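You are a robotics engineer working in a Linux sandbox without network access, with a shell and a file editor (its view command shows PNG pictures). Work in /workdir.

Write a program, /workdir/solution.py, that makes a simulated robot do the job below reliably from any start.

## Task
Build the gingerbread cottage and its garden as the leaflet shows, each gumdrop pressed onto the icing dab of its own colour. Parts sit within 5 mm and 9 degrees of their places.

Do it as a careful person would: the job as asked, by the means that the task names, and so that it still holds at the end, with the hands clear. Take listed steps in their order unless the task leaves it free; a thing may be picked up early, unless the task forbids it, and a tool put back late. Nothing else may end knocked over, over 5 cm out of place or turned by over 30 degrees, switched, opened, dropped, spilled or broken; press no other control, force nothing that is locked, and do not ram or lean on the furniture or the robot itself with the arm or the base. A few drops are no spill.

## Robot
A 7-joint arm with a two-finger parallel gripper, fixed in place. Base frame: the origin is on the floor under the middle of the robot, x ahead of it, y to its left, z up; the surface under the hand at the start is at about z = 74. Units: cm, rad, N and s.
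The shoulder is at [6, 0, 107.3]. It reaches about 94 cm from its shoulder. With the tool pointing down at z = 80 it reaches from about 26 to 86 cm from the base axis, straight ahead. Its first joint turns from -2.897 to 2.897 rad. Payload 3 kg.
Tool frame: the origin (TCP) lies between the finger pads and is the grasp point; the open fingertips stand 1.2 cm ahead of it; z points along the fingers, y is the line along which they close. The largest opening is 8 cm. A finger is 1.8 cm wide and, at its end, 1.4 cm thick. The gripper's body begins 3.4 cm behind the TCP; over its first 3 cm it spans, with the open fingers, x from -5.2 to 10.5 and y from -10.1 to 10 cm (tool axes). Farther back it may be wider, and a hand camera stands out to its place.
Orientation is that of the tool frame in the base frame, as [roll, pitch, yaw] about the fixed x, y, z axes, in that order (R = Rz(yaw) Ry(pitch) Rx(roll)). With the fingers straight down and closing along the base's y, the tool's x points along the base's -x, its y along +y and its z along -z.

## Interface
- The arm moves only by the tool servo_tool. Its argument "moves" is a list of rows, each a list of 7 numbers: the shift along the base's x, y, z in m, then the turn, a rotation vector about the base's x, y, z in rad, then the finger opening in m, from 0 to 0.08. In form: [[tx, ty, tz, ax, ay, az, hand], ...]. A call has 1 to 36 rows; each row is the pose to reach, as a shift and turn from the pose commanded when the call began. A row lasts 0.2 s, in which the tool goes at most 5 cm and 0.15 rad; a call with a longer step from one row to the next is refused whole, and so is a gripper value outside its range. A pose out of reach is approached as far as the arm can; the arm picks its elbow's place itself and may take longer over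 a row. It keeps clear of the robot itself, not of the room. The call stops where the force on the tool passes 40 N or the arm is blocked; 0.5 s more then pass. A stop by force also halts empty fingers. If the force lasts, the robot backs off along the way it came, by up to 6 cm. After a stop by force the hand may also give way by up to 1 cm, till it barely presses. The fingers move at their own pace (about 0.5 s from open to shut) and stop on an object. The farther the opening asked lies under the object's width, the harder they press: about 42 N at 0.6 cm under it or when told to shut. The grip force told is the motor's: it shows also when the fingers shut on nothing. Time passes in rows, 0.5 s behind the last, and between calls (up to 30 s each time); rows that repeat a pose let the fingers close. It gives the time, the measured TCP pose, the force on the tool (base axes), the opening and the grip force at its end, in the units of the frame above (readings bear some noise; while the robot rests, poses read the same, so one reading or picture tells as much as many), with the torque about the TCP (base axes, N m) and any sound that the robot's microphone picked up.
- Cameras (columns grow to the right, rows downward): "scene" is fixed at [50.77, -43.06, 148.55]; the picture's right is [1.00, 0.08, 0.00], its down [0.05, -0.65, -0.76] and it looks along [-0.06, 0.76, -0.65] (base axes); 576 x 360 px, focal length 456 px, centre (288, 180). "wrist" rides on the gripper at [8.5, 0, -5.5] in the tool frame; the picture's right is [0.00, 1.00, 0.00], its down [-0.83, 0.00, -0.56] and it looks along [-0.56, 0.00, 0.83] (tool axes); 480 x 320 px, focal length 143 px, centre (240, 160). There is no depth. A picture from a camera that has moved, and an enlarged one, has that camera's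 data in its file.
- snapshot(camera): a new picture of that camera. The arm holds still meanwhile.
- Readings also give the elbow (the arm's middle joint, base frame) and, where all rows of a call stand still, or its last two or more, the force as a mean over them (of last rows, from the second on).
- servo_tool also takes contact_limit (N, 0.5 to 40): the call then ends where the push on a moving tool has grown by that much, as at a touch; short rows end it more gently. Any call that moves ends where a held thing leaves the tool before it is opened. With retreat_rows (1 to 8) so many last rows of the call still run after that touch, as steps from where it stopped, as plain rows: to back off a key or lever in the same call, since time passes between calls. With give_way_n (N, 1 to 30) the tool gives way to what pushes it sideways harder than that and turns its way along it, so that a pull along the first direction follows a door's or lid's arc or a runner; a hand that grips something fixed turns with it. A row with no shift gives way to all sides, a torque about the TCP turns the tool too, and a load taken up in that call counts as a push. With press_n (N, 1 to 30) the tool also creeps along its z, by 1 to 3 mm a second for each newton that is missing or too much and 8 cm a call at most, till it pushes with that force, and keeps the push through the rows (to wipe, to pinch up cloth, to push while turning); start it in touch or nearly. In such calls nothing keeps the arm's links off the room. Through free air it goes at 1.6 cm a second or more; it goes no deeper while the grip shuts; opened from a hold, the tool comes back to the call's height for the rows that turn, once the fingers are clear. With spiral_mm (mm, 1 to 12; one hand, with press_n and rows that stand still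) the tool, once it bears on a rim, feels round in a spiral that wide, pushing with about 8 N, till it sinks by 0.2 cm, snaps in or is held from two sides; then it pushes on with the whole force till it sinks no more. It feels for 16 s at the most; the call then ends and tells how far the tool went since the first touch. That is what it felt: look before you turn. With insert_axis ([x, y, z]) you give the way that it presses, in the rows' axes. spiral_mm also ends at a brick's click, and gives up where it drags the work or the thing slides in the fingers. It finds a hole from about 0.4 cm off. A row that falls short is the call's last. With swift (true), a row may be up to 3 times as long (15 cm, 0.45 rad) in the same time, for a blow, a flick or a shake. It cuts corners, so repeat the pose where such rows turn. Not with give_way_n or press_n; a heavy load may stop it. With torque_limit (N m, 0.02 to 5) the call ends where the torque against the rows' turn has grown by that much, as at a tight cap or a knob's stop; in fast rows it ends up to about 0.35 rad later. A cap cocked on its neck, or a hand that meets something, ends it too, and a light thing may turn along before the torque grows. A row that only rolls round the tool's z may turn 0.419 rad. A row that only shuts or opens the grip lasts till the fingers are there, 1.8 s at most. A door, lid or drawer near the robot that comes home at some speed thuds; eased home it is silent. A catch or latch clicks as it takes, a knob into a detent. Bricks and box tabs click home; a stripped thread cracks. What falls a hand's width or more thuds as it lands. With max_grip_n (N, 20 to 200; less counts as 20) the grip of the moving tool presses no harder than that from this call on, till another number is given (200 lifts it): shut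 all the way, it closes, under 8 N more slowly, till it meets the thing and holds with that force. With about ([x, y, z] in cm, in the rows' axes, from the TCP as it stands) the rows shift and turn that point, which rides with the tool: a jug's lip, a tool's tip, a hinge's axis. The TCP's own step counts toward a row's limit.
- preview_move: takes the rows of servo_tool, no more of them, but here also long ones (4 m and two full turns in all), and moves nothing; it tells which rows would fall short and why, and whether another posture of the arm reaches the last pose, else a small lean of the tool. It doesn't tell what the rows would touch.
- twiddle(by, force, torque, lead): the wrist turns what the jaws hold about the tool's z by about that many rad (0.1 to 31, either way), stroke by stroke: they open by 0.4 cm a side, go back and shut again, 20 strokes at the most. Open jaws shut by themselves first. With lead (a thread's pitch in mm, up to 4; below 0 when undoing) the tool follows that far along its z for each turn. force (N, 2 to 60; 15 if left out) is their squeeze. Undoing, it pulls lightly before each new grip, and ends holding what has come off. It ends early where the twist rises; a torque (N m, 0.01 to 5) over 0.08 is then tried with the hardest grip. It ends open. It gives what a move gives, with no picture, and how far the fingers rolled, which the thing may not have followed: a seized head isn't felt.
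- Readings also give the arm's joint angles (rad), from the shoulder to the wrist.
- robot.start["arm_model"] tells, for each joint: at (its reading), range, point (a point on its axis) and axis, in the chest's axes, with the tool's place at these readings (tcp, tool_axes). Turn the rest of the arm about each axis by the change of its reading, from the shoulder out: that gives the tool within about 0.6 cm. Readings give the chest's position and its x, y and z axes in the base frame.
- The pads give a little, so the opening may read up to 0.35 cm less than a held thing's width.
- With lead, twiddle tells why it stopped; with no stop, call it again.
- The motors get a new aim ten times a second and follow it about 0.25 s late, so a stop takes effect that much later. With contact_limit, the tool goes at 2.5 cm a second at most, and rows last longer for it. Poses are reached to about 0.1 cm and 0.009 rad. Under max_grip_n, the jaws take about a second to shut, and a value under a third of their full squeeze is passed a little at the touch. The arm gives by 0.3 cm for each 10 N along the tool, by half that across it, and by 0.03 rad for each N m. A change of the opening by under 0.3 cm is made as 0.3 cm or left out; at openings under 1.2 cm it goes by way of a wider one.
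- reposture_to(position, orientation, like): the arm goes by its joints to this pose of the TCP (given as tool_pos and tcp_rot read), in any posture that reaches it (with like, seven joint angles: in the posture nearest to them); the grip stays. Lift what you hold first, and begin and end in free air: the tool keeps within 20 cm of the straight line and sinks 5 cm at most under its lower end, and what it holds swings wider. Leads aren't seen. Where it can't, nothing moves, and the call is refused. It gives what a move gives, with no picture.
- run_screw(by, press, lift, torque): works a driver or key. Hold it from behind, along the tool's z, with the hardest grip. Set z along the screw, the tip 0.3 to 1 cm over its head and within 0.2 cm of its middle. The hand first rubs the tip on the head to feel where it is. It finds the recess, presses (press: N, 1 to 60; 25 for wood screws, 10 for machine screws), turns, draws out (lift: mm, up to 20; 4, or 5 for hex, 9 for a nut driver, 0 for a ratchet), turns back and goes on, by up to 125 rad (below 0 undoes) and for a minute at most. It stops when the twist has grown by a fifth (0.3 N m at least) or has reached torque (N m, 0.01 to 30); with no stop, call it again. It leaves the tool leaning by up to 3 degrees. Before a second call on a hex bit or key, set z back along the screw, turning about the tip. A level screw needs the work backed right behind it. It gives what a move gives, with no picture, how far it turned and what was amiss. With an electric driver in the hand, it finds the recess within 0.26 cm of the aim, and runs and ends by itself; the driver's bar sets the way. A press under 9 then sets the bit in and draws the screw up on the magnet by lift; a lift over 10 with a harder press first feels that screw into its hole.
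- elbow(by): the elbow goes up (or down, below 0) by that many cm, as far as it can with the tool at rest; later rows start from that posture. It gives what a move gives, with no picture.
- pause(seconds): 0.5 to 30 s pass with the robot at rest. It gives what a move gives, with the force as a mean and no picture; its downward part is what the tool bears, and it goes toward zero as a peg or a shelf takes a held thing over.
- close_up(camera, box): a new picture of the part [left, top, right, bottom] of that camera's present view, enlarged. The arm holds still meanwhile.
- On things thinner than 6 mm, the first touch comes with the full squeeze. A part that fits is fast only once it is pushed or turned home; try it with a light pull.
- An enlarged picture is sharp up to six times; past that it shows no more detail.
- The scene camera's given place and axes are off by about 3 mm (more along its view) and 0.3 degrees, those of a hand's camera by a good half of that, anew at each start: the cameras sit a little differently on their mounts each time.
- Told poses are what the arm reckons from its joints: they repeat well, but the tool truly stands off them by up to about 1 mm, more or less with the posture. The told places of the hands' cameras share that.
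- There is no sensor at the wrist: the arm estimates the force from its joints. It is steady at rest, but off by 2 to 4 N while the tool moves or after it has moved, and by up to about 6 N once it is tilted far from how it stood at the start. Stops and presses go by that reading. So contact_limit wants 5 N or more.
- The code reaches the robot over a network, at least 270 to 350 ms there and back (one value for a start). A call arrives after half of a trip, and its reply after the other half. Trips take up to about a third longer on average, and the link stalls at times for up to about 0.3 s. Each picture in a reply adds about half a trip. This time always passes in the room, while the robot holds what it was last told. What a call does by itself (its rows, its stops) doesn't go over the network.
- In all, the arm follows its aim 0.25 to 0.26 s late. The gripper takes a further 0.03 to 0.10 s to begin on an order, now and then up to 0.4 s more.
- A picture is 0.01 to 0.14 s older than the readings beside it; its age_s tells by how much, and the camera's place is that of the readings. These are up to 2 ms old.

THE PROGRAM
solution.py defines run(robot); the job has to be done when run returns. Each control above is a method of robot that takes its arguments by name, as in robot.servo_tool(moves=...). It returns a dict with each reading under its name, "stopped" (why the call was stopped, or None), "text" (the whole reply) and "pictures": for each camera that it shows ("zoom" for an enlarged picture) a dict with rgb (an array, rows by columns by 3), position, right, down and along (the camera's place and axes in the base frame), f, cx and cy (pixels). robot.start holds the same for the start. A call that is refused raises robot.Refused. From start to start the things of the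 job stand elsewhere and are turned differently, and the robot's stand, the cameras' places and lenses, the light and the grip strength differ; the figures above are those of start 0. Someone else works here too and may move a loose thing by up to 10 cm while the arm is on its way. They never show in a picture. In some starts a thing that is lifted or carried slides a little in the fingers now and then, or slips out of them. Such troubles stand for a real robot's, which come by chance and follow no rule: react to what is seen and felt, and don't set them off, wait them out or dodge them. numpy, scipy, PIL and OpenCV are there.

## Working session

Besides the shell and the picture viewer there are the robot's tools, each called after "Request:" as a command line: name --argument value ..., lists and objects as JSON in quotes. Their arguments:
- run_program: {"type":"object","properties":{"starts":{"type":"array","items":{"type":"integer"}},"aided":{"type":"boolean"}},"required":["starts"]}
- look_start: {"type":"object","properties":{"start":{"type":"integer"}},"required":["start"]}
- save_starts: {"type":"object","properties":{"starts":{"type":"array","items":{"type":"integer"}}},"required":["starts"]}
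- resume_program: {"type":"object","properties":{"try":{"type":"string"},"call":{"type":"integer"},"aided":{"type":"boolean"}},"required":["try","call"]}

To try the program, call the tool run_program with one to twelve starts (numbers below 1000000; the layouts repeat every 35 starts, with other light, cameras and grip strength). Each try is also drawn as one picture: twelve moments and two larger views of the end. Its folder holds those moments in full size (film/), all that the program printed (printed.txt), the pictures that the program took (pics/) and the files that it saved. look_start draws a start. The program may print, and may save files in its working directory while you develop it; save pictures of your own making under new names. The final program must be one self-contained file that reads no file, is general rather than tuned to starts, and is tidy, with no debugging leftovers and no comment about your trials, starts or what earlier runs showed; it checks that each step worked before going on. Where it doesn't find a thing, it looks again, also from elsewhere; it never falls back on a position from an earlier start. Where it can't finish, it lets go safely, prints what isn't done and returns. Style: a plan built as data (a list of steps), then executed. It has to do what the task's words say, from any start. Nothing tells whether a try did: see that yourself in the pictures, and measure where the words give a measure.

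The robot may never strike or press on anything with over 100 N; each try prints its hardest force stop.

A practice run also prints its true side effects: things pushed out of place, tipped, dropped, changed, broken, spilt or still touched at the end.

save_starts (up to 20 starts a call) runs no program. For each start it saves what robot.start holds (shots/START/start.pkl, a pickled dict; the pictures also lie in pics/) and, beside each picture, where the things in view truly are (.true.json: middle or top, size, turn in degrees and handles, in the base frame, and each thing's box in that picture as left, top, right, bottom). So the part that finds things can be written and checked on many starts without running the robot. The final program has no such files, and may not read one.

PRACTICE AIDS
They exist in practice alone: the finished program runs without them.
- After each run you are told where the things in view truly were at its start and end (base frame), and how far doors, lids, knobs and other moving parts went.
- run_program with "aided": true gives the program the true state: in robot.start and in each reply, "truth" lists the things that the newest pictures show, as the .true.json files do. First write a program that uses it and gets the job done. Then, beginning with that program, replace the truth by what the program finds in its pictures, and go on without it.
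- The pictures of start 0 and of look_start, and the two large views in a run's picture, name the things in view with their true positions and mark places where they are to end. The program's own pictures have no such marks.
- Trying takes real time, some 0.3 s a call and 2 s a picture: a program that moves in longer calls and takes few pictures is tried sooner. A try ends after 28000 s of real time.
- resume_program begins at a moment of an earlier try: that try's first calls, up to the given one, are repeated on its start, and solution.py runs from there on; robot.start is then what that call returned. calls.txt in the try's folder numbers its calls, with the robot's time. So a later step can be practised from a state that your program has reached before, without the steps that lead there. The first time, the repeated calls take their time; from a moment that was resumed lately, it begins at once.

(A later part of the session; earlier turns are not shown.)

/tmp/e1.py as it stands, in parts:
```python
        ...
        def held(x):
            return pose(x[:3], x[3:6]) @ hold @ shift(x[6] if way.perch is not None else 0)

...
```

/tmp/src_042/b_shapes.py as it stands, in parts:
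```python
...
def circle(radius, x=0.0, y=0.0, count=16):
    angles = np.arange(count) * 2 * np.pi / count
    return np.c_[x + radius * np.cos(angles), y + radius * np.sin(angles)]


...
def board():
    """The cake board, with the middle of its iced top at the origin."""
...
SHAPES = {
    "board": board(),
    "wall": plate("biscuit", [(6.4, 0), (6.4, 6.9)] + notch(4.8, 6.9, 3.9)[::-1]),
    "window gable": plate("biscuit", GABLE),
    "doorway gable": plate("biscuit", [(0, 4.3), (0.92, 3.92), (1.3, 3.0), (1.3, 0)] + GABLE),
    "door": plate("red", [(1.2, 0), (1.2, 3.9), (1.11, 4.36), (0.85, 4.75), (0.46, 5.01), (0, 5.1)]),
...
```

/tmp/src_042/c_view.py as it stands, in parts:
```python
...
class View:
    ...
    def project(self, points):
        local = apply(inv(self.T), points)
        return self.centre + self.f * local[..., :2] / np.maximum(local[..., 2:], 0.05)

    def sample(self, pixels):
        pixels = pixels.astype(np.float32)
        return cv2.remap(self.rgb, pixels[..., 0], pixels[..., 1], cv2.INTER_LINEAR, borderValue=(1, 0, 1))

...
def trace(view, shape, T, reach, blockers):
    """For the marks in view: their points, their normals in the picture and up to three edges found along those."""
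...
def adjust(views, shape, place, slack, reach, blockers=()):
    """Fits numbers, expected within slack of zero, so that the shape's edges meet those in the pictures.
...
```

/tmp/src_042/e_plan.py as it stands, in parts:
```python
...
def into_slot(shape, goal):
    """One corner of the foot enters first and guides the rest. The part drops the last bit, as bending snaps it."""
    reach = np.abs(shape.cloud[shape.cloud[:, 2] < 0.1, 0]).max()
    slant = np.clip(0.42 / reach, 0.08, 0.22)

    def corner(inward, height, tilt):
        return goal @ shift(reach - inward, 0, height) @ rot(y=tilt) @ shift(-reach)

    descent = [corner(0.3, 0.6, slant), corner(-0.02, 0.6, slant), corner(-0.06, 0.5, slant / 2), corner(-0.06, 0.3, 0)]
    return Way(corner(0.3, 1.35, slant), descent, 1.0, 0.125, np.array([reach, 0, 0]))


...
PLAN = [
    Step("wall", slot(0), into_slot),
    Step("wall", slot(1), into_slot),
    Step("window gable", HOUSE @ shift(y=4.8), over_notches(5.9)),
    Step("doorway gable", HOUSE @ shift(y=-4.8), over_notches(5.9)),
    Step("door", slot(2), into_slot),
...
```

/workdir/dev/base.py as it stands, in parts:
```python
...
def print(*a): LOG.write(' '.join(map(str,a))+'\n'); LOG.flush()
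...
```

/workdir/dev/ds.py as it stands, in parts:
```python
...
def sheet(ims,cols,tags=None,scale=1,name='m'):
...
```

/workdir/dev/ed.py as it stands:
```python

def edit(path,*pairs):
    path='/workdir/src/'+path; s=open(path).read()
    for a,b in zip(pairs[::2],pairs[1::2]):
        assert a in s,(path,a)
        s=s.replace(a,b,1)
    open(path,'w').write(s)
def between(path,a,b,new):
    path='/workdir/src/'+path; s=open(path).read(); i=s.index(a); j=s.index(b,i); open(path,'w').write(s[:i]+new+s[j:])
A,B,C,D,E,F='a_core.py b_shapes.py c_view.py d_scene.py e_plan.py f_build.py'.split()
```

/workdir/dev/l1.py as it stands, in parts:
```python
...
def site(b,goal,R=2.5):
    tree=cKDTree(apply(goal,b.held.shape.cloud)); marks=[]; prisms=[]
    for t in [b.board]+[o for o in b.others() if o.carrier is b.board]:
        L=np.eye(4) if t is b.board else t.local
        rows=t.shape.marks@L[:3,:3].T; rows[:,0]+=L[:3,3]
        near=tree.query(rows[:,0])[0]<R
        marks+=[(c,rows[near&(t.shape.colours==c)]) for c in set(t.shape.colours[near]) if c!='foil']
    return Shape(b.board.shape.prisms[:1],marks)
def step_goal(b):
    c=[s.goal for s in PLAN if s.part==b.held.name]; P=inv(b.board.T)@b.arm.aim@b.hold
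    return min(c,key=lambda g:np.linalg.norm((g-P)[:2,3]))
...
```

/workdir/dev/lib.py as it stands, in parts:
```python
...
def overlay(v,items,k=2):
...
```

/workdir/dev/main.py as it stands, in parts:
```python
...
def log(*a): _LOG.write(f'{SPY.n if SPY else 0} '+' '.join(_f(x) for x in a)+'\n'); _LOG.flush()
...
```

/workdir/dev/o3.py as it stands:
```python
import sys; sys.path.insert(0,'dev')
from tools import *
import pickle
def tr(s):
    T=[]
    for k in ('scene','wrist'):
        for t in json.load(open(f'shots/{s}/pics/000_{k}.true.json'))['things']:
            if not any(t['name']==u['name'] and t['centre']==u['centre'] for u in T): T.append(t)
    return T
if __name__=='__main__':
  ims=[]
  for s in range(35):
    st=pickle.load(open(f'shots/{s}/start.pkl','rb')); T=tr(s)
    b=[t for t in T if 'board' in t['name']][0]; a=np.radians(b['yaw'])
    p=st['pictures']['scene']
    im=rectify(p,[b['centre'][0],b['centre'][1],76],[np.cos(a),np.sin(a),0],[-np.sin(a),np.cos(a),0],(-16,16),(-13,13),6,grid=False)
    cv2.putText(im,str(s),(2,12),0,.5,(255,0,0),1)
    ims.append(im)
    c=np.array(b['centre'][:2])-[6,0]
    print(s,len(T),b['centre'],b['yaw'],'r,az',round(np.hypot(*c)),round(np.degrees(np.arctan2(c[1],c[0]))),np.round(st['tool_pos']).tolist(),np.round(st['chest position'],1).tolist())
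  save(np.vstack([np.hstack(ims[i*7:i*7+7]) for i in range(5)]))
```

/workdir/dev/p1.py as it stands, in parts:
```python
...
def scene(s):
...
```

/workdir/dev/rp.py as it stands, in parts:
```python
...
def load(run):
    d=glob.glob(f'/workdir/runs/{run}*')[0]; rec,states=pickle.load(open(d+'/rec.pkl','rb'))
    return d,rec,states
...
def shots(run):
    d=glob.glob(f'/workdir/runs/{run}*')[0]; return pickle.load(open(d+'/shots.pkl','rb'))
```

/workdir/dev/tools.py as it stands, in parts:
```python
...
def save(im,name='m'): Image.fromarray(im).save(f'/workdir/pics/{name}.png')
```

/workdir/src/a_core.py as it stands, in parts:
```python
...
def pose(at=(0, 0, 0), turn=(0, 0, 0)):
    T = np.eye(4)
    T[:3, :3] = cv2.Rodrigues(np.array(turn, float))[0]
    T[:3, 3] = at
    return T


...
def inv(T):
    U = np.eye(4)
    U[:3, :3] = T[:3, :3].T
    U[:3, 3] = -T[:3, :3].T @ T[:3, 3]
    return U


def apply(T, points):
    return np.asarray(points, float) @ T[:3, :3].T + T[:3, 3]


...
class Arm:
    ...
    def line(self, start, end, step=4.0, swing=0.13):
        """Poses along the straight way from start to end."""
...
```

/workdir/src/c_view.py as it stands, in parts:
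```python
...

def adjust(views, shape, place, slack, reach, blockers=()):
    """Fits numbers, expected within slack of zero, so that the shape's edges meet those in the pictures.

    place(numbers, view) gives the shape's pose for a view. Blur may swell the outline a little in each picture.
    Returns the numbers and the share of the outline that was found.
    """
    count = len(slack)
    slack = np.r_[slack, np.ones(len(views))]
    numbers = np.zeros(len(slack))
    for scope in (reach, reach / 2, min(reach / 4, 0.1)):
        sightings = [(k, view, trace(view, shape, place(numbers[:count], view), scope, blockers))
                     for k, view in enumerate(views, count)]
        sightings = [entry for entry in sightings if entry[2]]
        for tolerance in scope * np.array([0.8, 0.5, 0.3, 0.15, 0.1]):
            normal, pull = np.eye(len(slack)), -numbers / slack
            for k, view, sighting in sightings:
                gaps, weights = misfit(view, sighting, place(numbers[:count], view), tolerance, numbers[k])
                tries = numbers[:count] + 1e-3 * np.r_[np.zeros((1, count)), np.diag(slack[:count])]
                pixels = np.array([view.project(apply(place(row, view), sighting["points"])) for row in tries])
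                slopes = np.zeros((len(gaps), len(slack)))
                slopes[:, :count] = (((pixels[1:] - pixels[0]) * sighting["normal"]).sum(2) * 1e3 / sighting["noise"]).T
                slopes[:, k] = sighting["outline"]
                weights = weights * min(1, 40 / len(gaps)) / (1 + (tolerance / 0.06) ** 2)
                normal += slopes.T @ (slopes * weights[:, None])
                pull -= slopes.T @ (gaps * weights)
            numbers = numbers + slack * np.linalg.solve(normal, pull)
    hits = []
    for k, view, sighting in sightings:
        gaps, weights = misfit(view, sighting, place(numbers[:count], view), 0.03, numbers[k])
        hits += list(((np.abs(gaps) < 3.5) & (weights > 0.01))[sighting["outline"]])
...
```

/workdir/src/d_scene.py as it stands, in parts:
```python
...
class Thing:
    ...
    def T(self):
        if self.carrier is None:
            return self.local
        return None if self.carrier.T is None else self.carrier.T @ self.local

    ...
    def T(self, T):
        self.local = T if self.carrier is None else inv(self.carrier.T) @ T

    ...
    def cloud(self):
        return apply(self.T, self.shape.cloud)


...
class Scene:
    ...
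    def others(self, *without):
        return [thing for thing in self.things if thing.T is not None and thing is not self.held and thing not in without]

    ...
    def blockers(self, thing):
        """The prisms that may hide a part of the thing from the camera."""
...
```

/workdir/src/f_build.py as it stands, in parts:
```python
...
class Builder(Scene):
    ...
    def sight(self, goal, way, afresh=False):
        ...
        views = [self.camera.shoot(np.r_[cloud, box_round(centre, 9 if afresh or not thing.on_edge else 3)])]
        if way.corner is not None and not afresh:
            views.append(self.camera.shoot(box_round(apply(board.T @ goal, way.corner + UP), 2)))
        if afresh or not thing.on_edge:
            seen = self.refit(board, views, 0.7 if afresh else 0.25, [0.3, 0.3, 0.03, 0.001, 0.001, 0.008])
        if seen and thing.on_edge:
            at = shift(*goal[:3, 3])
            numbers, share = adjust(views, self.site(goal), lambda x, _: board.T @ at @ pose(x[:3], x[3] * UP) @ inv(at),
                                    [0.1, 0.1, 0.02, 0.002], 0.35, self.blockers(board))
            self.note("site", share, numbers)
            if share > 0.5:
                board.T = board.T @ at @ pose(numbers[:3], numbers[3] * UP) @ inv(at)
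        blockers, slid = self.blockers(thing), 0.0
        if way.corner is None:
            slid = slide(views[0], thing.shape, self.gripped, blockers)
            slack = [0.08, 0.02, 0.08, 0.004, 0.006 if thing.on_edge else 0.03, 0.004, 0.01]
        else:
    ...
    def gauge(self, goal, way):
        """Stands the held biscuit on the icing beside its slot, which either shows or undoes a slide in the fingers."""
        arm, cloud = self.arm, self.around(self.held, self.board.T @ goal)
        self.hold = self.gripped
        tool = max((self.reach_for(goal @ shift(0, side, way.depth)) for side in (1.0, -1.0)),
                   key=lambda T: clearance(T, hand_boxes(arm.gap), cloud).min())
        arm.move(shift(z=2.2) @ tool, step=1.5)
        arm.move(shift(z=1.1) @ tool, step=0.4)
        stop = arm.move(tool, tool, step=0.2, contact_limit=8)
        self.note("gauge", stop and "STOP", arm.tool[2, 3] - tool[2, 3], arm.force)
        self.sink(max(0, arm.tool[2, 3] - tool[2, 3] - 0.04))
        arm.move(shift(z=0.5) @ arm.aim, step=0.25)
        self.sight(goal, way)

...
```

Request:
run_program --starts '[121,122,115]' --aided true

```text
start 121: the program ran to its end; ended at 321 s after 165 calls; force stops 0; side effects: none; picture: runs/043_start121/film.png
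truly, at the start (base frame, cm): iced cake board middle [34.5, 39.3, 75.1], turned -131.0 degrees; gingerbread side wall middle [18.6, 64.7, 78.2], turned 34.0 degrees; doorway gable middle [14.3, 71.0, 79.7], turned 34.0 degrees; gingerbread roof panel middle [7.5, 51.3, 75.0], turned -13.0 degrees; gingerbread fence middle [59.9, 30.8, 76.9], turned 59.0 degrees; gingerbread side wall middle [20.8, 61.6, 78.2], turned 34.0 degrees; window gable middle [16.5, 67.9, 79.7], turned 34.0 degrees; gingerbread roof panel middle [-4.2, 67.1, 75.0], turned -131.0 degrees; gingerbread fence middle [63.0, 28.9, 76.9], turned 59.0 degrees; forked tree half middle [72.3, 23.3, 78.8], turned 59.0 degrees; pointed tree half middle [69.2, 25.2, 79.1], turned 59.0 degrees; red gingerbread door middle [66.1, 27.1, 77.3], turned 59.0 degrees; wafer roll middle [58.6, 19.4, 75.2], turned -127.0 degrees; red gumdrop middle [52.8, 33.5, 75.0], turned -118.0 degrees; yellow gumdrop middle [56.5, 15.0, 75.5], turned 128.0 degrees; green gumdrop middle [41.2, 15.2, 75.0], turned -112.0 degrees
truly, at the end (base frame, cm): iced cake board middle [34.5, 39.3, 75.1], turned -131.0 degrees; gingerbread side wall middle [18.6, 64.7, 78.2], turned 34.0 degrees; doorway gable middle [14.3, 71.0, 79.7], turned 34.0 degrees; gingerbread roof panel middle [7.5, 51.3, 75.0], turned -13.0 degrees; gingerbread fence middle [59.9, 30.8, 76.9], turned 59.0 degrees; gingerbread side wall middle [42.7, 43.6, 79.0], turned -41.0 degrees; window gable middle [16.5, 67.9, 79.7], turned 34.0 degrees; gingerbread roof panel middle [-4.2, 67.1, 75.0], turned -131.0 degrees; gingerbread fence middle [34.0, 53.2, 77.6], turned -131.0 degrees; forked tree half middle [33.8, 30.2, 79.2], turned 49.0 degrees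; pointed tree half middle [69.2, 25.2, 79.1], turned 59.0 degrees; red gingerbread door middle [34.6, 47.3, 77.2], turned 122.0 degrees; wafer roll middle [58.6, 19.4, 75.2], turned -127.0 degrees; red gumdrop middle [52.8, 33.5, 75.0], turned -118.0 degrees; yellow gumdrop middle [56.5, 15.0, 75.5], turned 128.0 degrees; green gumdrop middle [41.2, 15.2, 75.0], turned -112.0 degrees
forked tree: 0.08:0.09 F1.2 | 0.16:0.17 F2.6 | 0.24:0.20 F2.3 | 0.32:0.29 F2.0 | 0.40:0.41 F2.1 | 0.48:0.50 F1.3 | 0.56:0.56 F1.1 |  end [-0.05  0.11 -0.26] the forked tree isn't where it should be
fence: 0.08:0.11 F-1.2 | 0.16:0.17 F-1.6 | 0.24:0.29 F-0.8 | 0.32:0.32 F-1.4 | 0.40:0.43 F-2.7 | 0.48:0.42 F-2.6 | 0.56:0.54 F-2.1 |  end [ 0.07  0.06 -0.04] the fence doesn't sit in its place
door: 0.08:0.08 F0.0 | 0.16:0.20 F-2.0 | 0.24:0.28 F-1.5 | 0.32:0.36 F0.8 | 0.40:0.36 F1.1 | 0.48:0.50 F0.4 | 0.56:0.54 F-0.3 |  end [ 0.27 -0.04 -0.16] the door isn't where it should be
wall: 0.08:0.12 F0.4 | 0.16:0.17 F-1.8 | 0.24:0.33 F-1.1 | 0.32:0.32 F-0.6 | 0.40:0.36 F-4.2 | 0.48:0.49 F0.2 | 0.56:0.55 F-1.9 |  end [-0.09  0.05 -0.17] the wall doesn't sit in its place

start 122: the program ran to its end; ended at 319 s after 164 calls; force stops 0; side effects: none; picture: runs/043_start122/film.png
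truly, at the start (base frame, cm): iced cake board middle [48.1, 44.4, 75.1], turned -43.0 degrees; gingerbread side wall middle [33.3, 65.2, 78.2], turned 21.0 degrees; doorway gable middle [30.6, 72.2, 79.7], turned 21.0 degrees; gingerbread roof panel middle [22.6, 52.9, 75.0], turned 57.0 degrees; gingerbread fence middle [66.3, 35.5, 76.9], turned 45.0 degrees; gingerbread side wall middle [34.7, 61.6, 78.2], turned 21.0 degrees; window gable middle [32.0, 68.7, 79.7], turned 21.0 degrees; gingerbread roof panel middle [9.2, 71.0, 75.0], turned -91.0 degrees; gingerbread fence middle [68.9, 33.0, 76.9], turned 45.0 degrees; forked tree half middle [76.5, 25.3, 78.8], turned 45.0 degrees; pointed tree half middle [74.0, 27.9, 79.1], turned 45.0 degrees; red gingerbread door middle [71.4, 30.4, 77.3], turned 45.0 degrees; wafer roll middle [75.9, 9.5, 74.7], turned -79.0 degrees; red gumdrop middle [43.4, 24.7, 75.0], turned -80.0 degrees; yellow gumdrop middle [68.8, 47.1, 75.0], turned -6.0 degrees; green gumdrop middle [56.7, 9.2, 75.0], turned -125.0 degrees
truly, at the end (base frame, cm): iced cake board middle [48.1, 44.4, 75.1], turned -43.0 degrees; gingerbread side wall middle [33.3, 65.2, 78.2], turned 21.0 degrees; doorway gable middle [30.6, 72.2, 79.7], turned 21.0 degrees; gingerbread roof panel middle [22.6, 52.9, 75.0], turned 57.0 degrees; gingerbread fence middle [66.3, 35.5, 76.9], turned 45.0 degrees; gingerbread side wall middle [44.0, 52.8, 79.0], turned 47.0 degrees; window gable middle [32.0, 68.7, 79.7], turned 21.0 degrees; gingerbread roof panel middle [9.2, 71.0, 75.0], turned -91.0 degrees; gingerbread fence middle [34.1, 44.5, 77.6], turned 137.0 degrees; forked tree half middle [59.6, 41.1, 79.2], turned -43.0 degrees; pointed tree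 half middle [74.0, 27.9, 79.1], turned 45.0 degrees; red gingerbread door middle [42.0, 46.9, 77.2], turned -133.0 degrees; wafer roll middle [75.9, 9.5, 74.7], turned -79.0 degrees; red gumdrop middle [43.4, 24.7, 75.0], turned -80.0 degrees; yellow gumdrop middle [68.8, 47.1, 75.0], turned -6.0 degrees; green gumdrop middle [56.7, 9.2, 75.0], turned -125.0 degrees
forked tree: 0.08:0.07 F-0.6 | 0.16:0.17 F-0.6 | 0.24:0.17 F-0.4 | 0.32:0.29 F-1.2 | 0.40:0.41 F-0.4 | 0.48:0.41 F-0.2 | 0.56:0.53 F-0.7 |  end [-0.16 -0.12 -0.36] the forked tree isn't where it should be
fence: 0.08:0.08 F-0.0 | 0.16:0.14 F0.4 | 0.24:0.19 F-0.9 | 0.32:0.27 F-0.9 | 0.40:0.30 F-1.0 | 0.48:0.42 F-1.9 | 0.56:0.50 F-2.1 |  end [-0.03  0.16 -0.03] the fence doesn't sit in its place
door: 0.08:0.08 F0.8 | 0.16:0.07 F0.7 | 0.24:0.21 F-0.0 | 0.32:0.29 F-0.3 | 0.40:0.40 F-0.3 | 0.48:0.40 F-0.2 | 0.56:0.50 F0.1 |  end [-0.08 -0.01 -0.23] the door isn't where it should be
wall: 0.08:-0.00 F-0.0 | 0.16:0.17 F0.2 | 0.24:0.21 F0.8 | 0.32:0.26 F0.5 | 0.40:0.34 F0.3 | 0.48:0.47 F1.1 | 0.56:0.47 F0.9 |  end [-0.07  0.04 -0.14] the wall doesn't sit in its place

start 115: the program ran to its end; ended at 323 s after 167 calls; force stops 0; side effects: none; picture: runs/043_start115/film.png
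truly, at the start (base frame, cm): iced cake board middle [52.9, -3.9, 75.1], turned 15.0 degrees; gingerbread side wall middle [65.4, 21.4, 78.2], turned 11.0 degrees; doorway gable middle [63.9, 28.8, 79.7], turned 11.0 degrees; gingerbread roof panel middle [47.5, 44.9, 75.0], turned 154.0 degrees; gingerbread fence middle [62.9, -31.6, 76.9], turned 5.0 degrees; gingerbread side wall middle [66.1, 17.6, 78.2], turned 11.0 degrees; window gable middle [64.6, 25.1, 79.7], turned 11.0 degrees; gingerbread roof panel middle [44.7, 24.3, 75.0], turned -116.0 degrees; gingerbread fence middle [63.2, -35.2, 76.9], turned 5.0 degrees; forked tree half middle [64.0, -46.0, 78.8], turned 5.0 degrees; pointed tree half middle [63.7, -42.4, 79.1], turned 5.0 degrees; red gingerbread door middle [63.4, -38.8, 77.3], turned 5.0 degrees; wafer roll middle [39.2, -29.3, 74.7], turned -167.0 degrees; red gumdrop middle [51.2, -26.9, 75.5], turned -154.0 degrees; yellow gumdrop middle [77.1, -31.2, 75.0], turned -33.0 degrees; green gumdrop middle [72.3, -24.5, 75.0], turned 178.0 degrees
truly, at the end (base frame, cm): iced cake board middle [53.1, -3.8, 75.1], turned 15.0 degrees; gingerbread side wall middle [65.4, 21.4, 78.2], turned 11.0 degrees; doorway gable middle [63.9, 28.8, 79.7], turned 11.0 degrees; gingerbread roof panel middle [47.5, 44.9, 75.0], turned 154.0 degrees; gingerbread fence middle [62.9, -31.6, 76.9], turned 5.0 degrees; gingerbread side wall middle [43.8, -2.8, 78.9], turned -75.0 degrees; window gable middle [64.6, 25.1, 79.7], turned 11.0 degrees; gingerbread roof panel middle [44.7, 24.3, 75.0], turned -116.0 degrees; gingerbread fence middle [45.8, -15.6, 77.1], turned 15.0 degrees; forked tree half middle [58.7, 3.4, 79.2], turned -165.0 degrees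; pointed tree half middle [63.7, -42.4, 79.1], turned 5.0 degrees; red gingerbread door middle [47.8, -7.7, 77.2], turned 105.0 degrees; wafer roll middle [39.2, -29.3, 74.7], turned -167.0 degrees; red gumdrop middle [51.2, -26.9, 75.5], turned -154.0 degrees; yellow gumdrop middle [77.1, -31.2, 75.0], turned -33.0 degrees; green gumdrop middle [72.3, -24.5, 75.0], turned 178.0 degrees
forked tree: 0.08:0.12 F0.2 | 0.16:0.12 F0.3 | 0.24:0.24 F0.7 | 0.32:0.24 F0.7 | 0.40:0.37 F0.8 | 0.48:0.47 F0.7 | 0.56:0.53 F0.7 |  end [-0.09  0.09 -0.51] the forked tree isn't where it should be
fence: 0.08:-0.01 F0.1 | 0.16:0.05 F-1.5 | 0.24:0.05 F-1.5 | 0.32:0.11 F-3.4 | 0.40:0.22 F-3.2 | 0.48:0.28 F-3.8 | 0.56:0.27 F-3.8 |  end [ 0.13  0.09 -0.05]  ok [ 0.16 -0.04 -0.03]
door: 0.08:0.03 F-0.7 | 0.16:0.13 F-1.7 | 0.24:0.23 F-1.1 | 0.32:0.23 F-0.8 | 0.40:0.36 F-1.0 | 0.48:0.46 F-0.3 | 0.56:0.59 F-0.0 |  end [ 0.18 -0.06 -0.22] the door isn't where it should be
wall: 0.08:0.08 F-0.6 | 0.16:0.17 F-1.8 | 0.24:0.29 F-1.3 | 0.32:0.31 F-2.0 | 0.40:0.39 F-2.9 | 0.48:0.53 F-2.4 | 0.56:0.59 F-3.4 |  end [ 0.05 -0.05 -0.17] the wall doesn't sit in its place
```

```bash
cd /workdir/dev; cat > e_tmp.py <<'E'
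from ed import *
edit(E,"descent = [corner(0.3, 0.6, slant), corner(-0.02, 0.6, slant), corner(-0.06, 0.5, slant / 2), corner(-0.06, 0.3, 0)]",
"descent = [corner(0.3, 0.6, slant), corner(-0.11, 0.6, slant), corner(-0.14, 0.5, slant / 2), corner(-0.15, 0.3, 0)]")
E
python3 e_tmp.py; for s in 121 122 115; do grep -E "site|sight|gauge|entry|gripped" ../runs/043_start$s/log.txt | awk '{ if($2=="sight") printf " h(%s %s %s x%s)", $5,$7,$8,$NF; else if($2=="site") printf " S(%s %s %s %s)",$3,$4,$5,$6; else if($2=="gripped") printf "\n"; else if ($2=="gauge") printf " G%s",$4; else printf " E%s",$NF}' | sed 's/0\.\([0-9]\)/.\1/g; s/[][]//g'; done; echo; time python3 p1.py 17 20 27 28
```

```text
 S(.0 .0 .0 .0) h(.962 -.006 .004 x-.005) G.039 S(1.0 .031 -.024 .003) h(.923 -.009 .002 x-.005) S(.0 .0 .0 .0) h(.933 -.008 .0 x-.001) E.099
 S(1.0 .019 -.003 -.0) h(.958 -.001 .004 x-.027) G.014 S(.909 -.059 .067 .003) h(1.0 -.002 .001 x-.024) S(.667 .067 -.042 -.0) h(1.0 -.003 .003 x-.026) E.078
 S(1.0 .016 -.018 .0) h(.929 -.009 .002 x.0) G.038 S(.923 .002 -.023 .012) h(.972 -.012 .001 x-.004) S(1.0 .01 .017 .002) h(.972 -.01 .0 x-.012) E.065
 S(.952 -.022 .024 .001) h(.875 -.006 -.003 x-.029) G.031 S(.651 .023 -.011 .0) h(.983 -.008 -.002 x-.002) S(.833 -.004 .028 .003) h(.979 -.005 .0 x-.004) E.065
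 S(.0 .0 .0 .0) h(.922 -.0 -.0 x.056) G.044 S(.896 .092 -.002 .007) h(.931 .001 -.008 x.028) S(.0 .0 .0 .0) h(.92 .0 -.001 x.045) E.084
 S(1.0 -.014 -.009 .002) h(.815 -.003 .003 x.108) G.049 S(.914 .001 .017 .005) h(.881 -.005 .014 x.044) S(.85 -.019 -.001 .004) h(.857 -.003 .017 x.027) E.036
 S(.931 -.014 -.016 .003) h(.944 .001 .003 x.438) G.286 S(.966 .015 .027 .033) h(.957 -.002 -.001 x-.141) S(1.0 .025 .017 .026) h(.955 -.006 -.0 x-.13) E.049
 S(.947 -.018 -.032 .0) h(.97 .001 -.005 x-.065) G-.011 S(.609 .049 .056 -.0) h(.954 .0 -.004 x-.047) S(.667 -.018 -.025 .0) h(.976 -.0 -.003 x-.071) E.088
 S(.167 .006 -.0 -.0) h(.942 -.008 .001 x-.008) G.031 S(.667 .021 .046 .001) h(.938 -.009 .005 x.018) S(.0 .0 .0 .0) h(.95 -.011 .007 x.026) E.093
 S(1.0 -.013 -.009 .0) h(1.0 -.006 .0 x.009) G-.003 S(.818 .021 .025 .0) h(1.0 -.004 -.01 x.013) S(.667 -.014 .014 .0) h(1.0 -.003 -.008 x.017) E.045
 S(1.0 -.0 .012 .001) h(.964 -.002 .0 x-.035) G.07 S(.881 .016 .042 .006) h(.99 -.006 -.0 x-.047) S(1.0 .002 -.019 .007) h(1.0 -.007 -.001 x-.044) E.074
 S(.857 -.018 .049 -.0) h(.988 -.004 .001 x.008) G.011 S(.612 .017 .01 .0) h(.992 -.002 -.006 x.03) S(.667 -.007 -.041 .0) h(.996 -.003 -.008 x.031) E.064
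17(0.9): fence[0.30far 0.8/2.6 1.5/0.9 x1.6 t9] fence[-0.30 1.3/0.9 1.5/1.5 x2.3] red g[0.30 0.5/3.0 0.8/0.5]
20(1.0): fence[0.15 1.0/2.9 1.9/-0.4 x2.2 t18] fence[-0.45 1.2/3.0 1.5/1.0 x0.9 t8] red g[0.30 0.4/1.2 0.8/0.5]
27(0.8): fence[0.30far 0.8/-0.1 1.5/0.9 x1.6 t11] fence[0.45 1.3/-0.3 1.5/1.7 x-2.3] red g[0.30 0.5/3.0 0.8/0.5]
28(1.0): the forked tree can't be reached r=89 rel=59 the pointed tree can't be reached r=86 rel=58 fence[-0.15 0.8/3.0 1.7/0.4 x1.5 t10] fence[-0.45 1.2/1.6 1.5/1.0 x0.9] red g[0.30 0.5/2.1 0.8/0.5]
real	2m19.600s
user	2m17.868s
sys	0m0.097s
```

```bash
cd /workdir/dev; for s in 121 115; do grep -E "gauge" ../runs/043_start$s/log.txt | cut -d' ' -f1 | tr '\n' ' '; done; python3 - <<'E'
from l1 import *
ims=[];tags=[]
for run in ('043_start121','043_start115'):
    G=[int(l.split()[0]) for l in open(f'/workdir/runs/{run}/log.txt') if ' gauge ' in l]; S=sorted(shots(run))
    for g in G[:2]:
        ns=[n for n in S if n>g]
        for n,m in ((ns[0],ns[2]),(ns[1],ns[2]),(ns[3],ns[3])):
            b,v=at(run,n); b2,_=at(run,m); goal=step_goal(b)
            ims.append(overlay(v,[(b.site(goal),b2.board.T,b.blockers(b.board))],1)); tags.append(n)
sheet(ims,3,tags,1.0)
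E
```

```text
32 71 106 144 37 75 110 147 
```

View /workdir/pics/m.png

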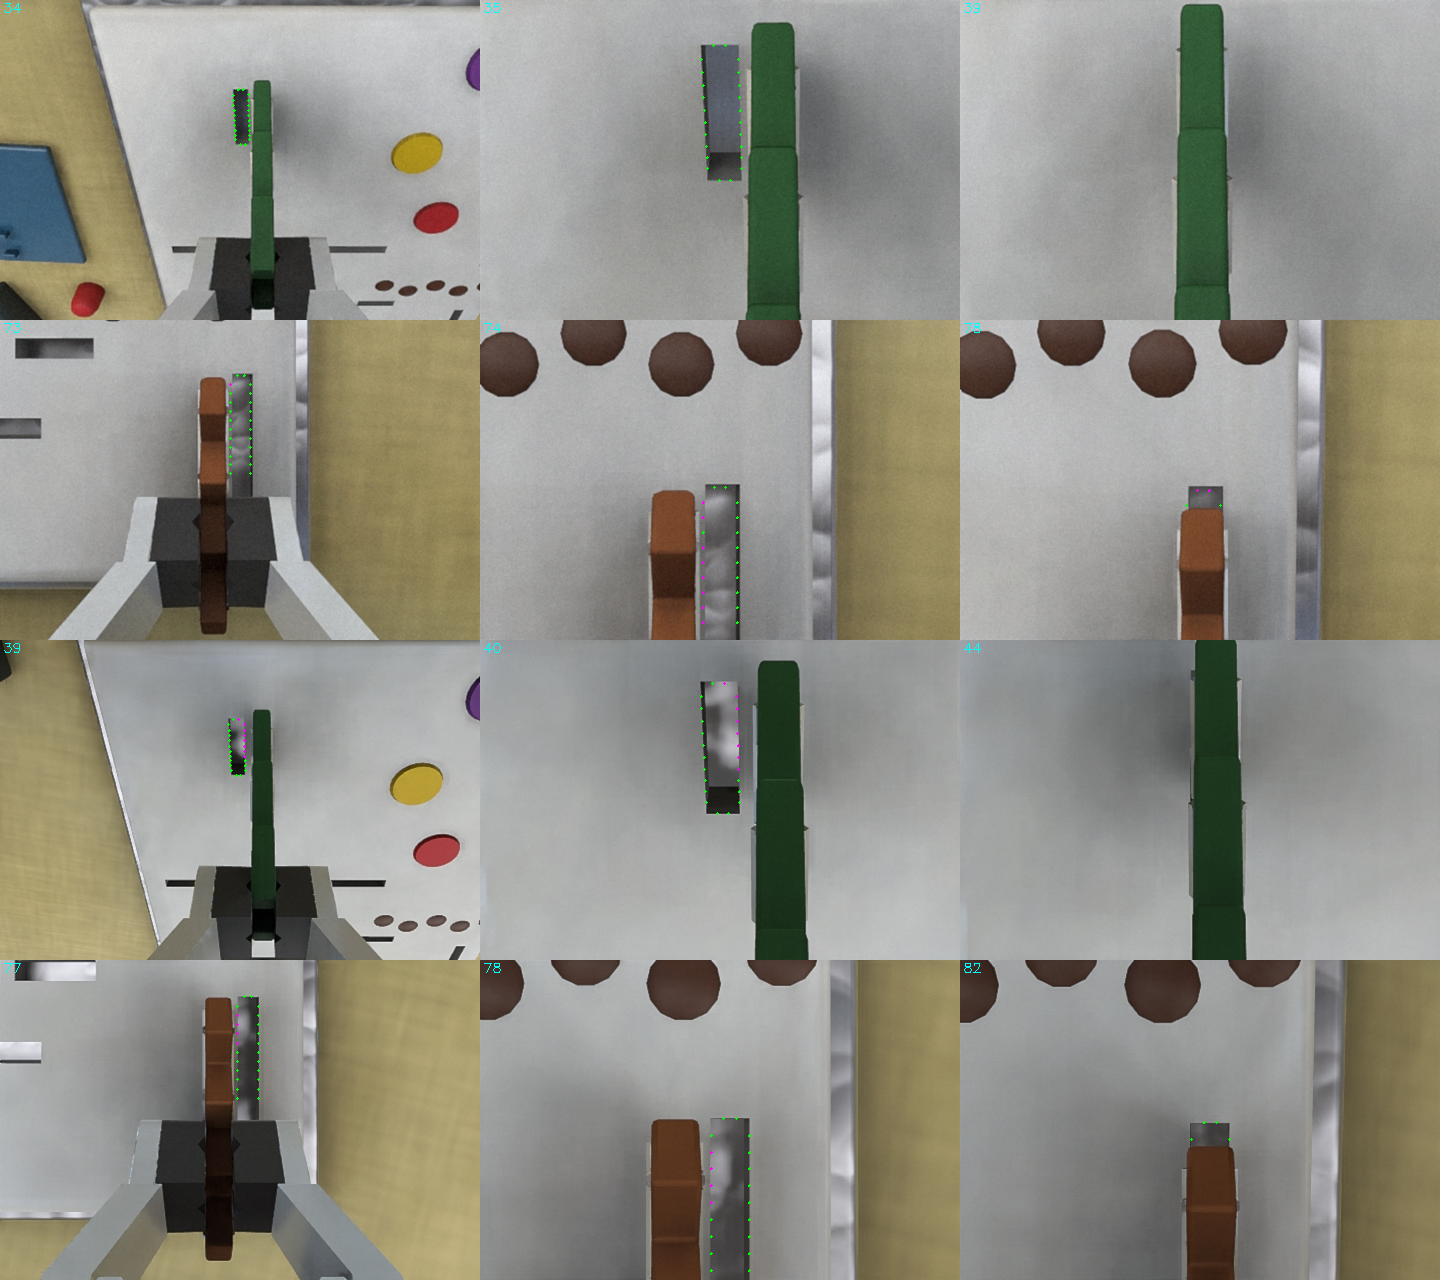

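```bash
cd /workdir/dev; cat > l2.py <<'E'
from l1 import *
for run in sys.argv[1:]:
    d,rec,_=load(run)
    G=[int(l.split()[0]) for l in open(f'/workdir/runs/{run}/log.txt') if ' gauge ' in l]; S=sorted(shots(run))
    for g in G:
        ns=[max(n for n in S if n<g)]+[n for n in S if n>g][:4]; ref,_=at(run,ns[3]); goal=step_goal(ref); o=ref.held.name[:6]; B=ref.board.T
        for n in ns:
            b,v=at(run,n); b.board.T=B; sh=b.site(goal); bl=b.blockers(b.board)
            x,share=adjust([v],sh,lambda x,_:B@goal@pose([x[0],x[1],0])@inv(goal),[.1,.1],.35,bl); sg=trace(v,sh,B,.1,bl)
            o+=f' | {n} {x[0]:.2f} {x[1]:.3f} s{share:.1f} n{0 if sg is None else len(sg["zoom"])} z{0 if sg is None else sg["zoom"].mean():.0f}'
        print(o.replace('0.','.'))
E
python3 l2.py 043_start121 043_start122 043_start115
```

```text
forked | 29 .00 .000 s.0 n0 z0 | 34 -.00 -.002 s1.0 n24 z22 | 35 .00 .001 s1.0 n24 z54 | 38 .00 .000 s.0 n0 z0 | 39 .00 .000 s.0 n0 z0
fence | 68 .06 -.068 s1.0 n12 z12 | 73 -.00 -.004 s.9 n24 z31 | 74 .00 .004 s.9 n20 z51 | 77 .06 -.041 s.3 n4 z30 | 78 .07 -.042 s.3 n4 z52
door | 103 .02 .001 s1.0 n29 z12 | 108 .00 .002 s.9 n21 z36 | 109 -.00 -.002 s1.0 n18 z51 | 112 .01 -.010 s.6 n7 z37 | 113 .02 -.009 s.6 n7 z53
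wall | 141 .02 .013 s.9 n19 z8 | 146 -.01 -.003 s.6 n84 z17 | 147 .00 .001 s.9 n22 z44 | 150 .04 -.002 s.5 n4 z21 | 151 .02 .005 s.3 n4 z46
forked | 29 .00 .000 s.0 n0 z0 | 34 -.00 -.001 s1.0 n24 z22 | 35 .00 .000 s.8 n24 z53 | 38 .00 .000 s.0 n0 z0 | 39 .00 .000 s.0 n0 z0
fence | 66 .00 -.017 s1.0 n44 z12 | 71 -.00 -.000 s1.0 n44 z32 | 72 .00 .000 s.8 n26 z68 | 75 -.02 .001 s.7 n10 z39 | 76 -.03 -.002 s.7 n10 z73
door | 104 .00 .013 s.9 n29 z13 | 109 .01 .001 s1.0 n29 z30 | 110 -.01 -.000 s.9 n29 z69 | 113 -.03 -.022 s1.0 n19 z33 | 114 -.04 -.017 s1.0 n19 z73
wall | 141 -.05 .044 s.9 n19 z8 | 146 -.02 -.006 s.5 n84 z16 | 147 .00 .002 s.9 n24 z43 | 150 -.02 .020 s.3 n4 z21 | 151 -.03 .018 s.3 n4 z46
forked | 34 -.01 .000 s.2 n2 z12 | 39 .01 .007 s.7 n24 z22 | 40 -.00 -.003 s.7 n24 z52 | 43 .00 .000 s.0 n0 z0 | 44 .00 .000 s.0 n0 z0
fence | 72 -.02 -.025 s1.0 n12 z13 | 77 .00 -.002 s.8 n24 z32 | 78 -.00 .003 s.8 n20 z58 | 81 -.02 .021 s.3 n4 z30 | 82 -.01 .012 s.3 n4 z58
door | 107 -.04 .016 s1.0 n29 z14 | 112 .00 .004 s.9 n21 z41 | 113 -.00 -.003 s.9 n21 z56 | 116 -.02 .003 s1.0 n13 z39 | 117 -.02 -.000 s1.0 n13 z57
wall | 144 -.01 .007 s.9 n19 z9 | 149 -.01 -.009 s.5 n59 z17 | 150 .00 .002 s.8 n19 z50 | 153 -.04 .007 s.3 n4 z21 | 154 -.04 .007 s.3 n4 z51
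```

```bash
cd /workdir/dev; python3 - <<'E'
from l1 import *
run='043_start121'
b,v=at(run,74); b2,_=at(run,77); goal=step_goal(b); sh=b.site(goal); bl=b.blockers(b.board)
im=overlay(v,[(sh,b2.board.T,bl)],4)[600:1100,600:1300]
sg=trace(v,sh,b2.board.T,.1,bl)
ex=(v.project(apply(b2.board.T,sg['points']))*sg['normal']).sum(1)
for p,n,e,f,m in zip(sg['points'],sg['normal'],ex,sg['found'],sg['merit']): print(p[:2],n.round(1),(f-e).round(1),m.round(2))
print((v.rgb[250,210:268].mean(1)*100).round().astype(int))
Image.fromarray(im).save('/workdir/pics/m.png')
E
```

```text
[-9.563 -9.83 ] [-1.  0.] [-2.9 -9.  -8.5] [1. 0. 0.]
[-9.271 -9.83 ] [-1.  0.] [-2.8 -9.2 -9.2] [1. 0. 0.]
[-8.98 -9.83] [-1.  0.] [ -2.9 -10.   -8.5] [1. 0. 0.]
[-8.689 -9.83 ] [-1.  0.] [-2.9 -9.  -8.8] [1. 0. 0.]
[-8.397 -9.83 ] [-1.  0.] [-2.9 -9.2 -9.1] [1. 0. 0.]
[-8.106 -9.83 ] [-1.  0.] [-2.9 -9.  -8.5] [1. 0. 0.]
[-7.814 -9.83 ] [-1.  0.] [ -2.9 -10.   -9.5] [1. 0. 0.]
[-7.523 -9.83 ] [-1.  0.] [ -2.8 -10.   -8.5] [1. 0. 0.]
[-7.231 -9.83 ] [-1.  0.] [-2.9 -9.  -8.5] [1. 0. 0.]
[-6.94 -9.61] [0. 1.] [-2.9 -9.1 -9.1] [1. 0. 0.]
[-6.94 -9.39] [0. 1.] [-2.9 -9.2 -9.4] [1. 0. 0.]
[-7.231 -9.17 ] [ 1. -0.] [-10.  -10.   -8.5] [0. 0. 0.]
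[-7.523 -9.17 ] [ 1. -0.] [ -3.8 -10.   -9.5] [0.86 0.   0.  ]
[-7.814 -9.17 ] [ 1. -0.] [-3.7  2.1 -9.5] [0.92 0.8  0.  ]
[-8.106 -9.17 ] [ 1. -0.] [-3.1  2.3 -9.5] [0.79 0.31 0.  ]
[-8.397 -9.17 ] [ 1. -0.] [-3.5  2.1 -9.5] [0.9  0.06 0.  ]
[-8.689 -9.17 ] [ 1. -0.] [ -3.4 -10.   -8.5] [0.9 0.  0. ]
[-8.98 -9.17] [ 1. -0.] [ -3.2 -10.   -8.5] [0.93 0.   0.  ]
[-9.271 -9.17 ] [ 1. -0.] [ -3.3 -10.   -9.5] [0.9 0.  0. ]
[-9.563 -9.17 ] [ 1. -0.] [ -3.1 -10.   -9.5] [0.91 0.   0.  ]
[20 18 18 17 19 46 79 81 77 67 56 54 54 55 54 58 61 65 61 60 61 62 63 62 63 63 63 63 63 67 65 64 63 61 62 60 55 55 52 50 50 48 45 46 47 43 28 19 19 32 58 66 66 68 69 67
 67 69]
```

View /workdir/pics/m.png

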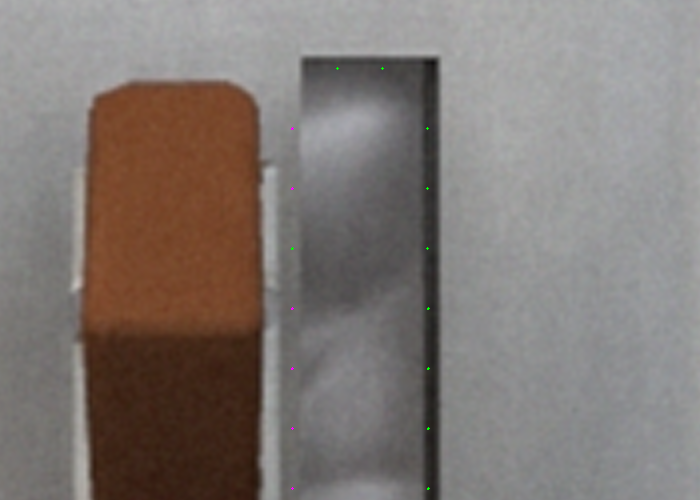

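```bash
cd /workdir/dev; python3 - <<'E'
from l1 import *
ims=[]
for run,n in (('043_start121',103),('043_start115',107)):
    b,v=at(run,n); b2,_=at(run,n+5); B=b2.board.T
    xs=np.arange(-14,14,1/25); ys=np.arange(11.5,-11.5,-1/25); X,Y=np.meshgrid(xs,ys)
    P=apply(B,np.dstack([X,Y,0*X])); im=np.clip(v.sample(v.project(P))*200,0,255).astype(np.uint8).copy()
    for x in range(-14,14,2): cv2.putText(im,str(x),(int((x+14)*25),570),0,.4,(255,0,0)); cv2.line(im,(int((x+14)*25),540),(int((x+14)*25),555),(255,0,0))
    for y in range(-10,11,2): cv2.putText(im,str(y),(0,int((11.5-y)*25)),0,.4,(255,0,0))
    ims.append(im)
Image.fromarray(np.hstack(ims)).save('/workdir/pics/m.png')
E
```

```text
(no output)
```

View /workdir/pics/m.png

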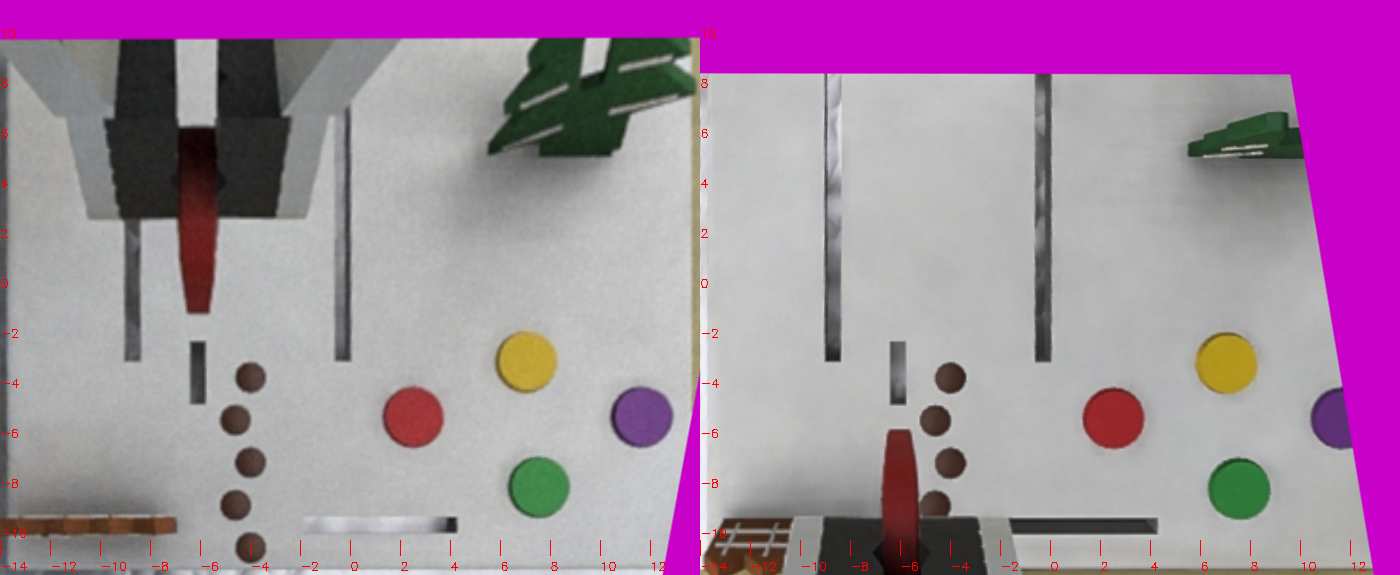

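```bash
cd /workdir/dev; cat > e_tmp.py <<'E'
from ed import *
edit(C,"def adjust(views, shape, place, slack, reach, blockers=()):","def adjust(views, shape, place, slack, reach, blockers=(), blur=1.0):",
"slack = np.r_[slack, np.ones(len(views))]","slack = np.r_[slack, np.full(len(views), blur)]",
'slopes[:, k] = sighting["outline"]','slopes[:, k] = sighting["outline"] * blur')
edit(F,"[0.1, 0.1, 0.02, 0.002], 0.35, self.blockers(board))","[0.1, 0.1, 0.02, 0.002], 0.35, self.blockers(board), blur=0.1)","for side in (1.0, -1.0)","for side in (1.1, -1.1)")
E
python3 e_tmp.py; sed -i 's/.35,bl); sg/.35,bl,blur=.1); sg/' l2.py; python3 l2.py 043_start121 | cut -c1-150
cat > p3.py <<'E'
from p1 import *
import matplotlib; matplotlib.use('Agg'); import matplotlib.pyplot as plt
Ls=list(map(int,sys.argv[1:])); fig,ax=plt.subplots(1,len(Ls),figsize=(6*len(Ls),6))
for a,s in zip(ax,Ls):
    b=scene(s)
    for step in PLAN[:10]:
        th=next(t for t in b.things if t.name==step.part and t.carrier is not b.board)
        if 'tree' in th.name: a.plot(*th.cloud[:,:2].T,'g.',ms=1)
        th.carrier,th.local,th.placed=b.board,step.goal,True
    for t in b.others(): a.plot(*t.cloud[:,:2].T,'.',ms=1,color='r' if t.name=='fence' else 'k' if t.kind=='leaflet' else '0.6')
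    for st in PLAN[10:12]: a.plot(*apply(b.board.T@st.goal,SHAPES['fence'].cloud)[:,:2].T,'b.',ms=1)
    an=np.linspace(-1.5,2.5,100)
    for r in (79,84,87): a.plot(b.arm.shoulder[0]+r*np.cos(an),b.arm.shoulder[1]+r*np.sin(an),'c',lw=.5)
    c=b.board.T[:2,3]; a.set_xlim(c[0]-50,c[0]+50); a.set_ylim(c[1]-50,c[1]+50); a.plot(*b.arm.shoulder[:2],'ko'); a.set_aspect(1); a.set_title(s)
plt.tight_layout(); plt.savefig('/workdir/pics/m.png',dpi=80)
E
python3 p3.py 20 27 28
```

```text
forked | 29 .00 .000 s.0 n0 z0 | 34 -.00 -.003 s1.0 n24 z22 | 35 .00 .002 s1.0 n24 z54 | 38 .00 .000 s.0 n0 z0 | 39 .00 .000 s.0 n0 z0
fence | 68 .04 -.065 s1.0 n12 z12 | 73 .05 -.058 s.8 n24 z31 | 74 .06 -.054 s.7 n20 z51 | 77 .06 -.041 s.3 n4 z30 | 78 .07 -.042 s.3 n4 z52
door | 103 .03 .008 s1.0 n29 z12 | 108 .00 .002 s.9 n21 z36 | 109 -.00 -.002 s1.0 n18 z51 | 112 .01 -.010 s.6 n7 z37 | 113 .02 -.011 s.6 n7 z53
wall | 141 .00 .008 s.9 n19 z8 | 146 -.01 -.004 s.6 n84 z17 | 147 .01 -.000 s.9 n22 z44 | 150 .02 -.001 s.5 n4 z21 | 151 .02 .005 s.3 n4 z46Traceback (most recent call last):
  File "/workdir/dev/p3.py", line 2, in <module>
    import matplotlib; matplotlib.use('Agg'); import matplotlib.pyplot as plt
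    ^^^^^^^^^^^^^^^^^
ModuleNotFoundError: No module named 'matplotlib'
```

View /workdir/pics/m.png

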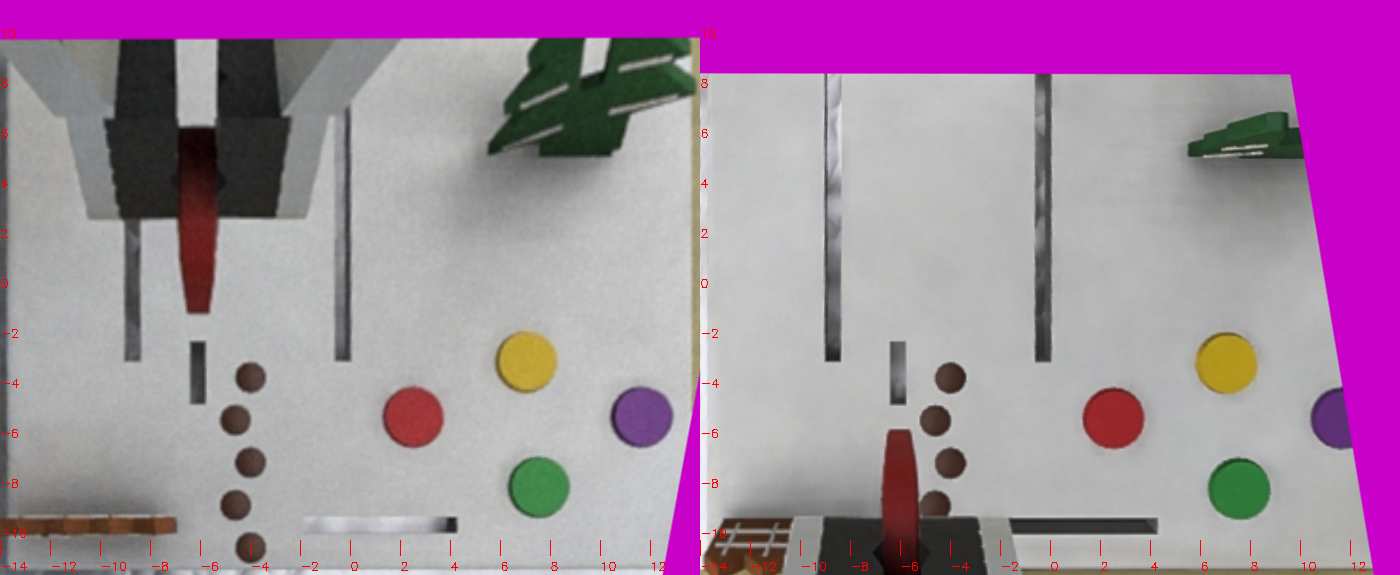

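```bash
cd /workdir/dev; cat > p3.py <<'E'
from p1 import *
ims=[]
for s in map(int,sys.argv[1:]):
    b=scene(s); im=np.full((500,500,3),255,np.uint8); c=b.board.T[:2,3]
    P=lambda p:(int(250+5*(p[0]-c[0])),int(250-5*(p[1]-c[1])))
    def dots(cl,col):
        for p in cl: cv2.circle(im,P(p),1,col,-1)
    for step in PLAN[:10]:
        th=next(t for t in b.things if t.name==step.part and t.carrier is not b.board)
        if 'tree' in th.name: dots(th.cloud,(0,160,0))
        th.carrier,th.local,th.placed=b.board,step.goal,True
    for t in b.others(): dots(t.cloud[::(3 if t.kind in('board','rack') else 1)],(255,0,0) if t.name=='fence' else (0,0,0) if t.kind=='leaflet' else (200,200,200) if t.kind in('board','rack') else (150,100,50))
    for st in PLAN[10:12]: dots(apply(b.board.T@st.goal,SHAPES['fence'].cloud),(0,0,255))
    for r in (79,84,87): cv2.circle(im,P(b.arm.shoulder),r*5,(0,200,200))
    cv2.line(im,P(b.arm.shoulder),P(c),(0,200,200)); cv2.putText(im,str(s),(5,20),0,.7,(0,0,0)); ims.append(im)
Image.fromarray(np.hstack(ims)).save('/workdir/pics/m.png')
E
python3 p3.py 20 27 28
```

```text
(no output)
```

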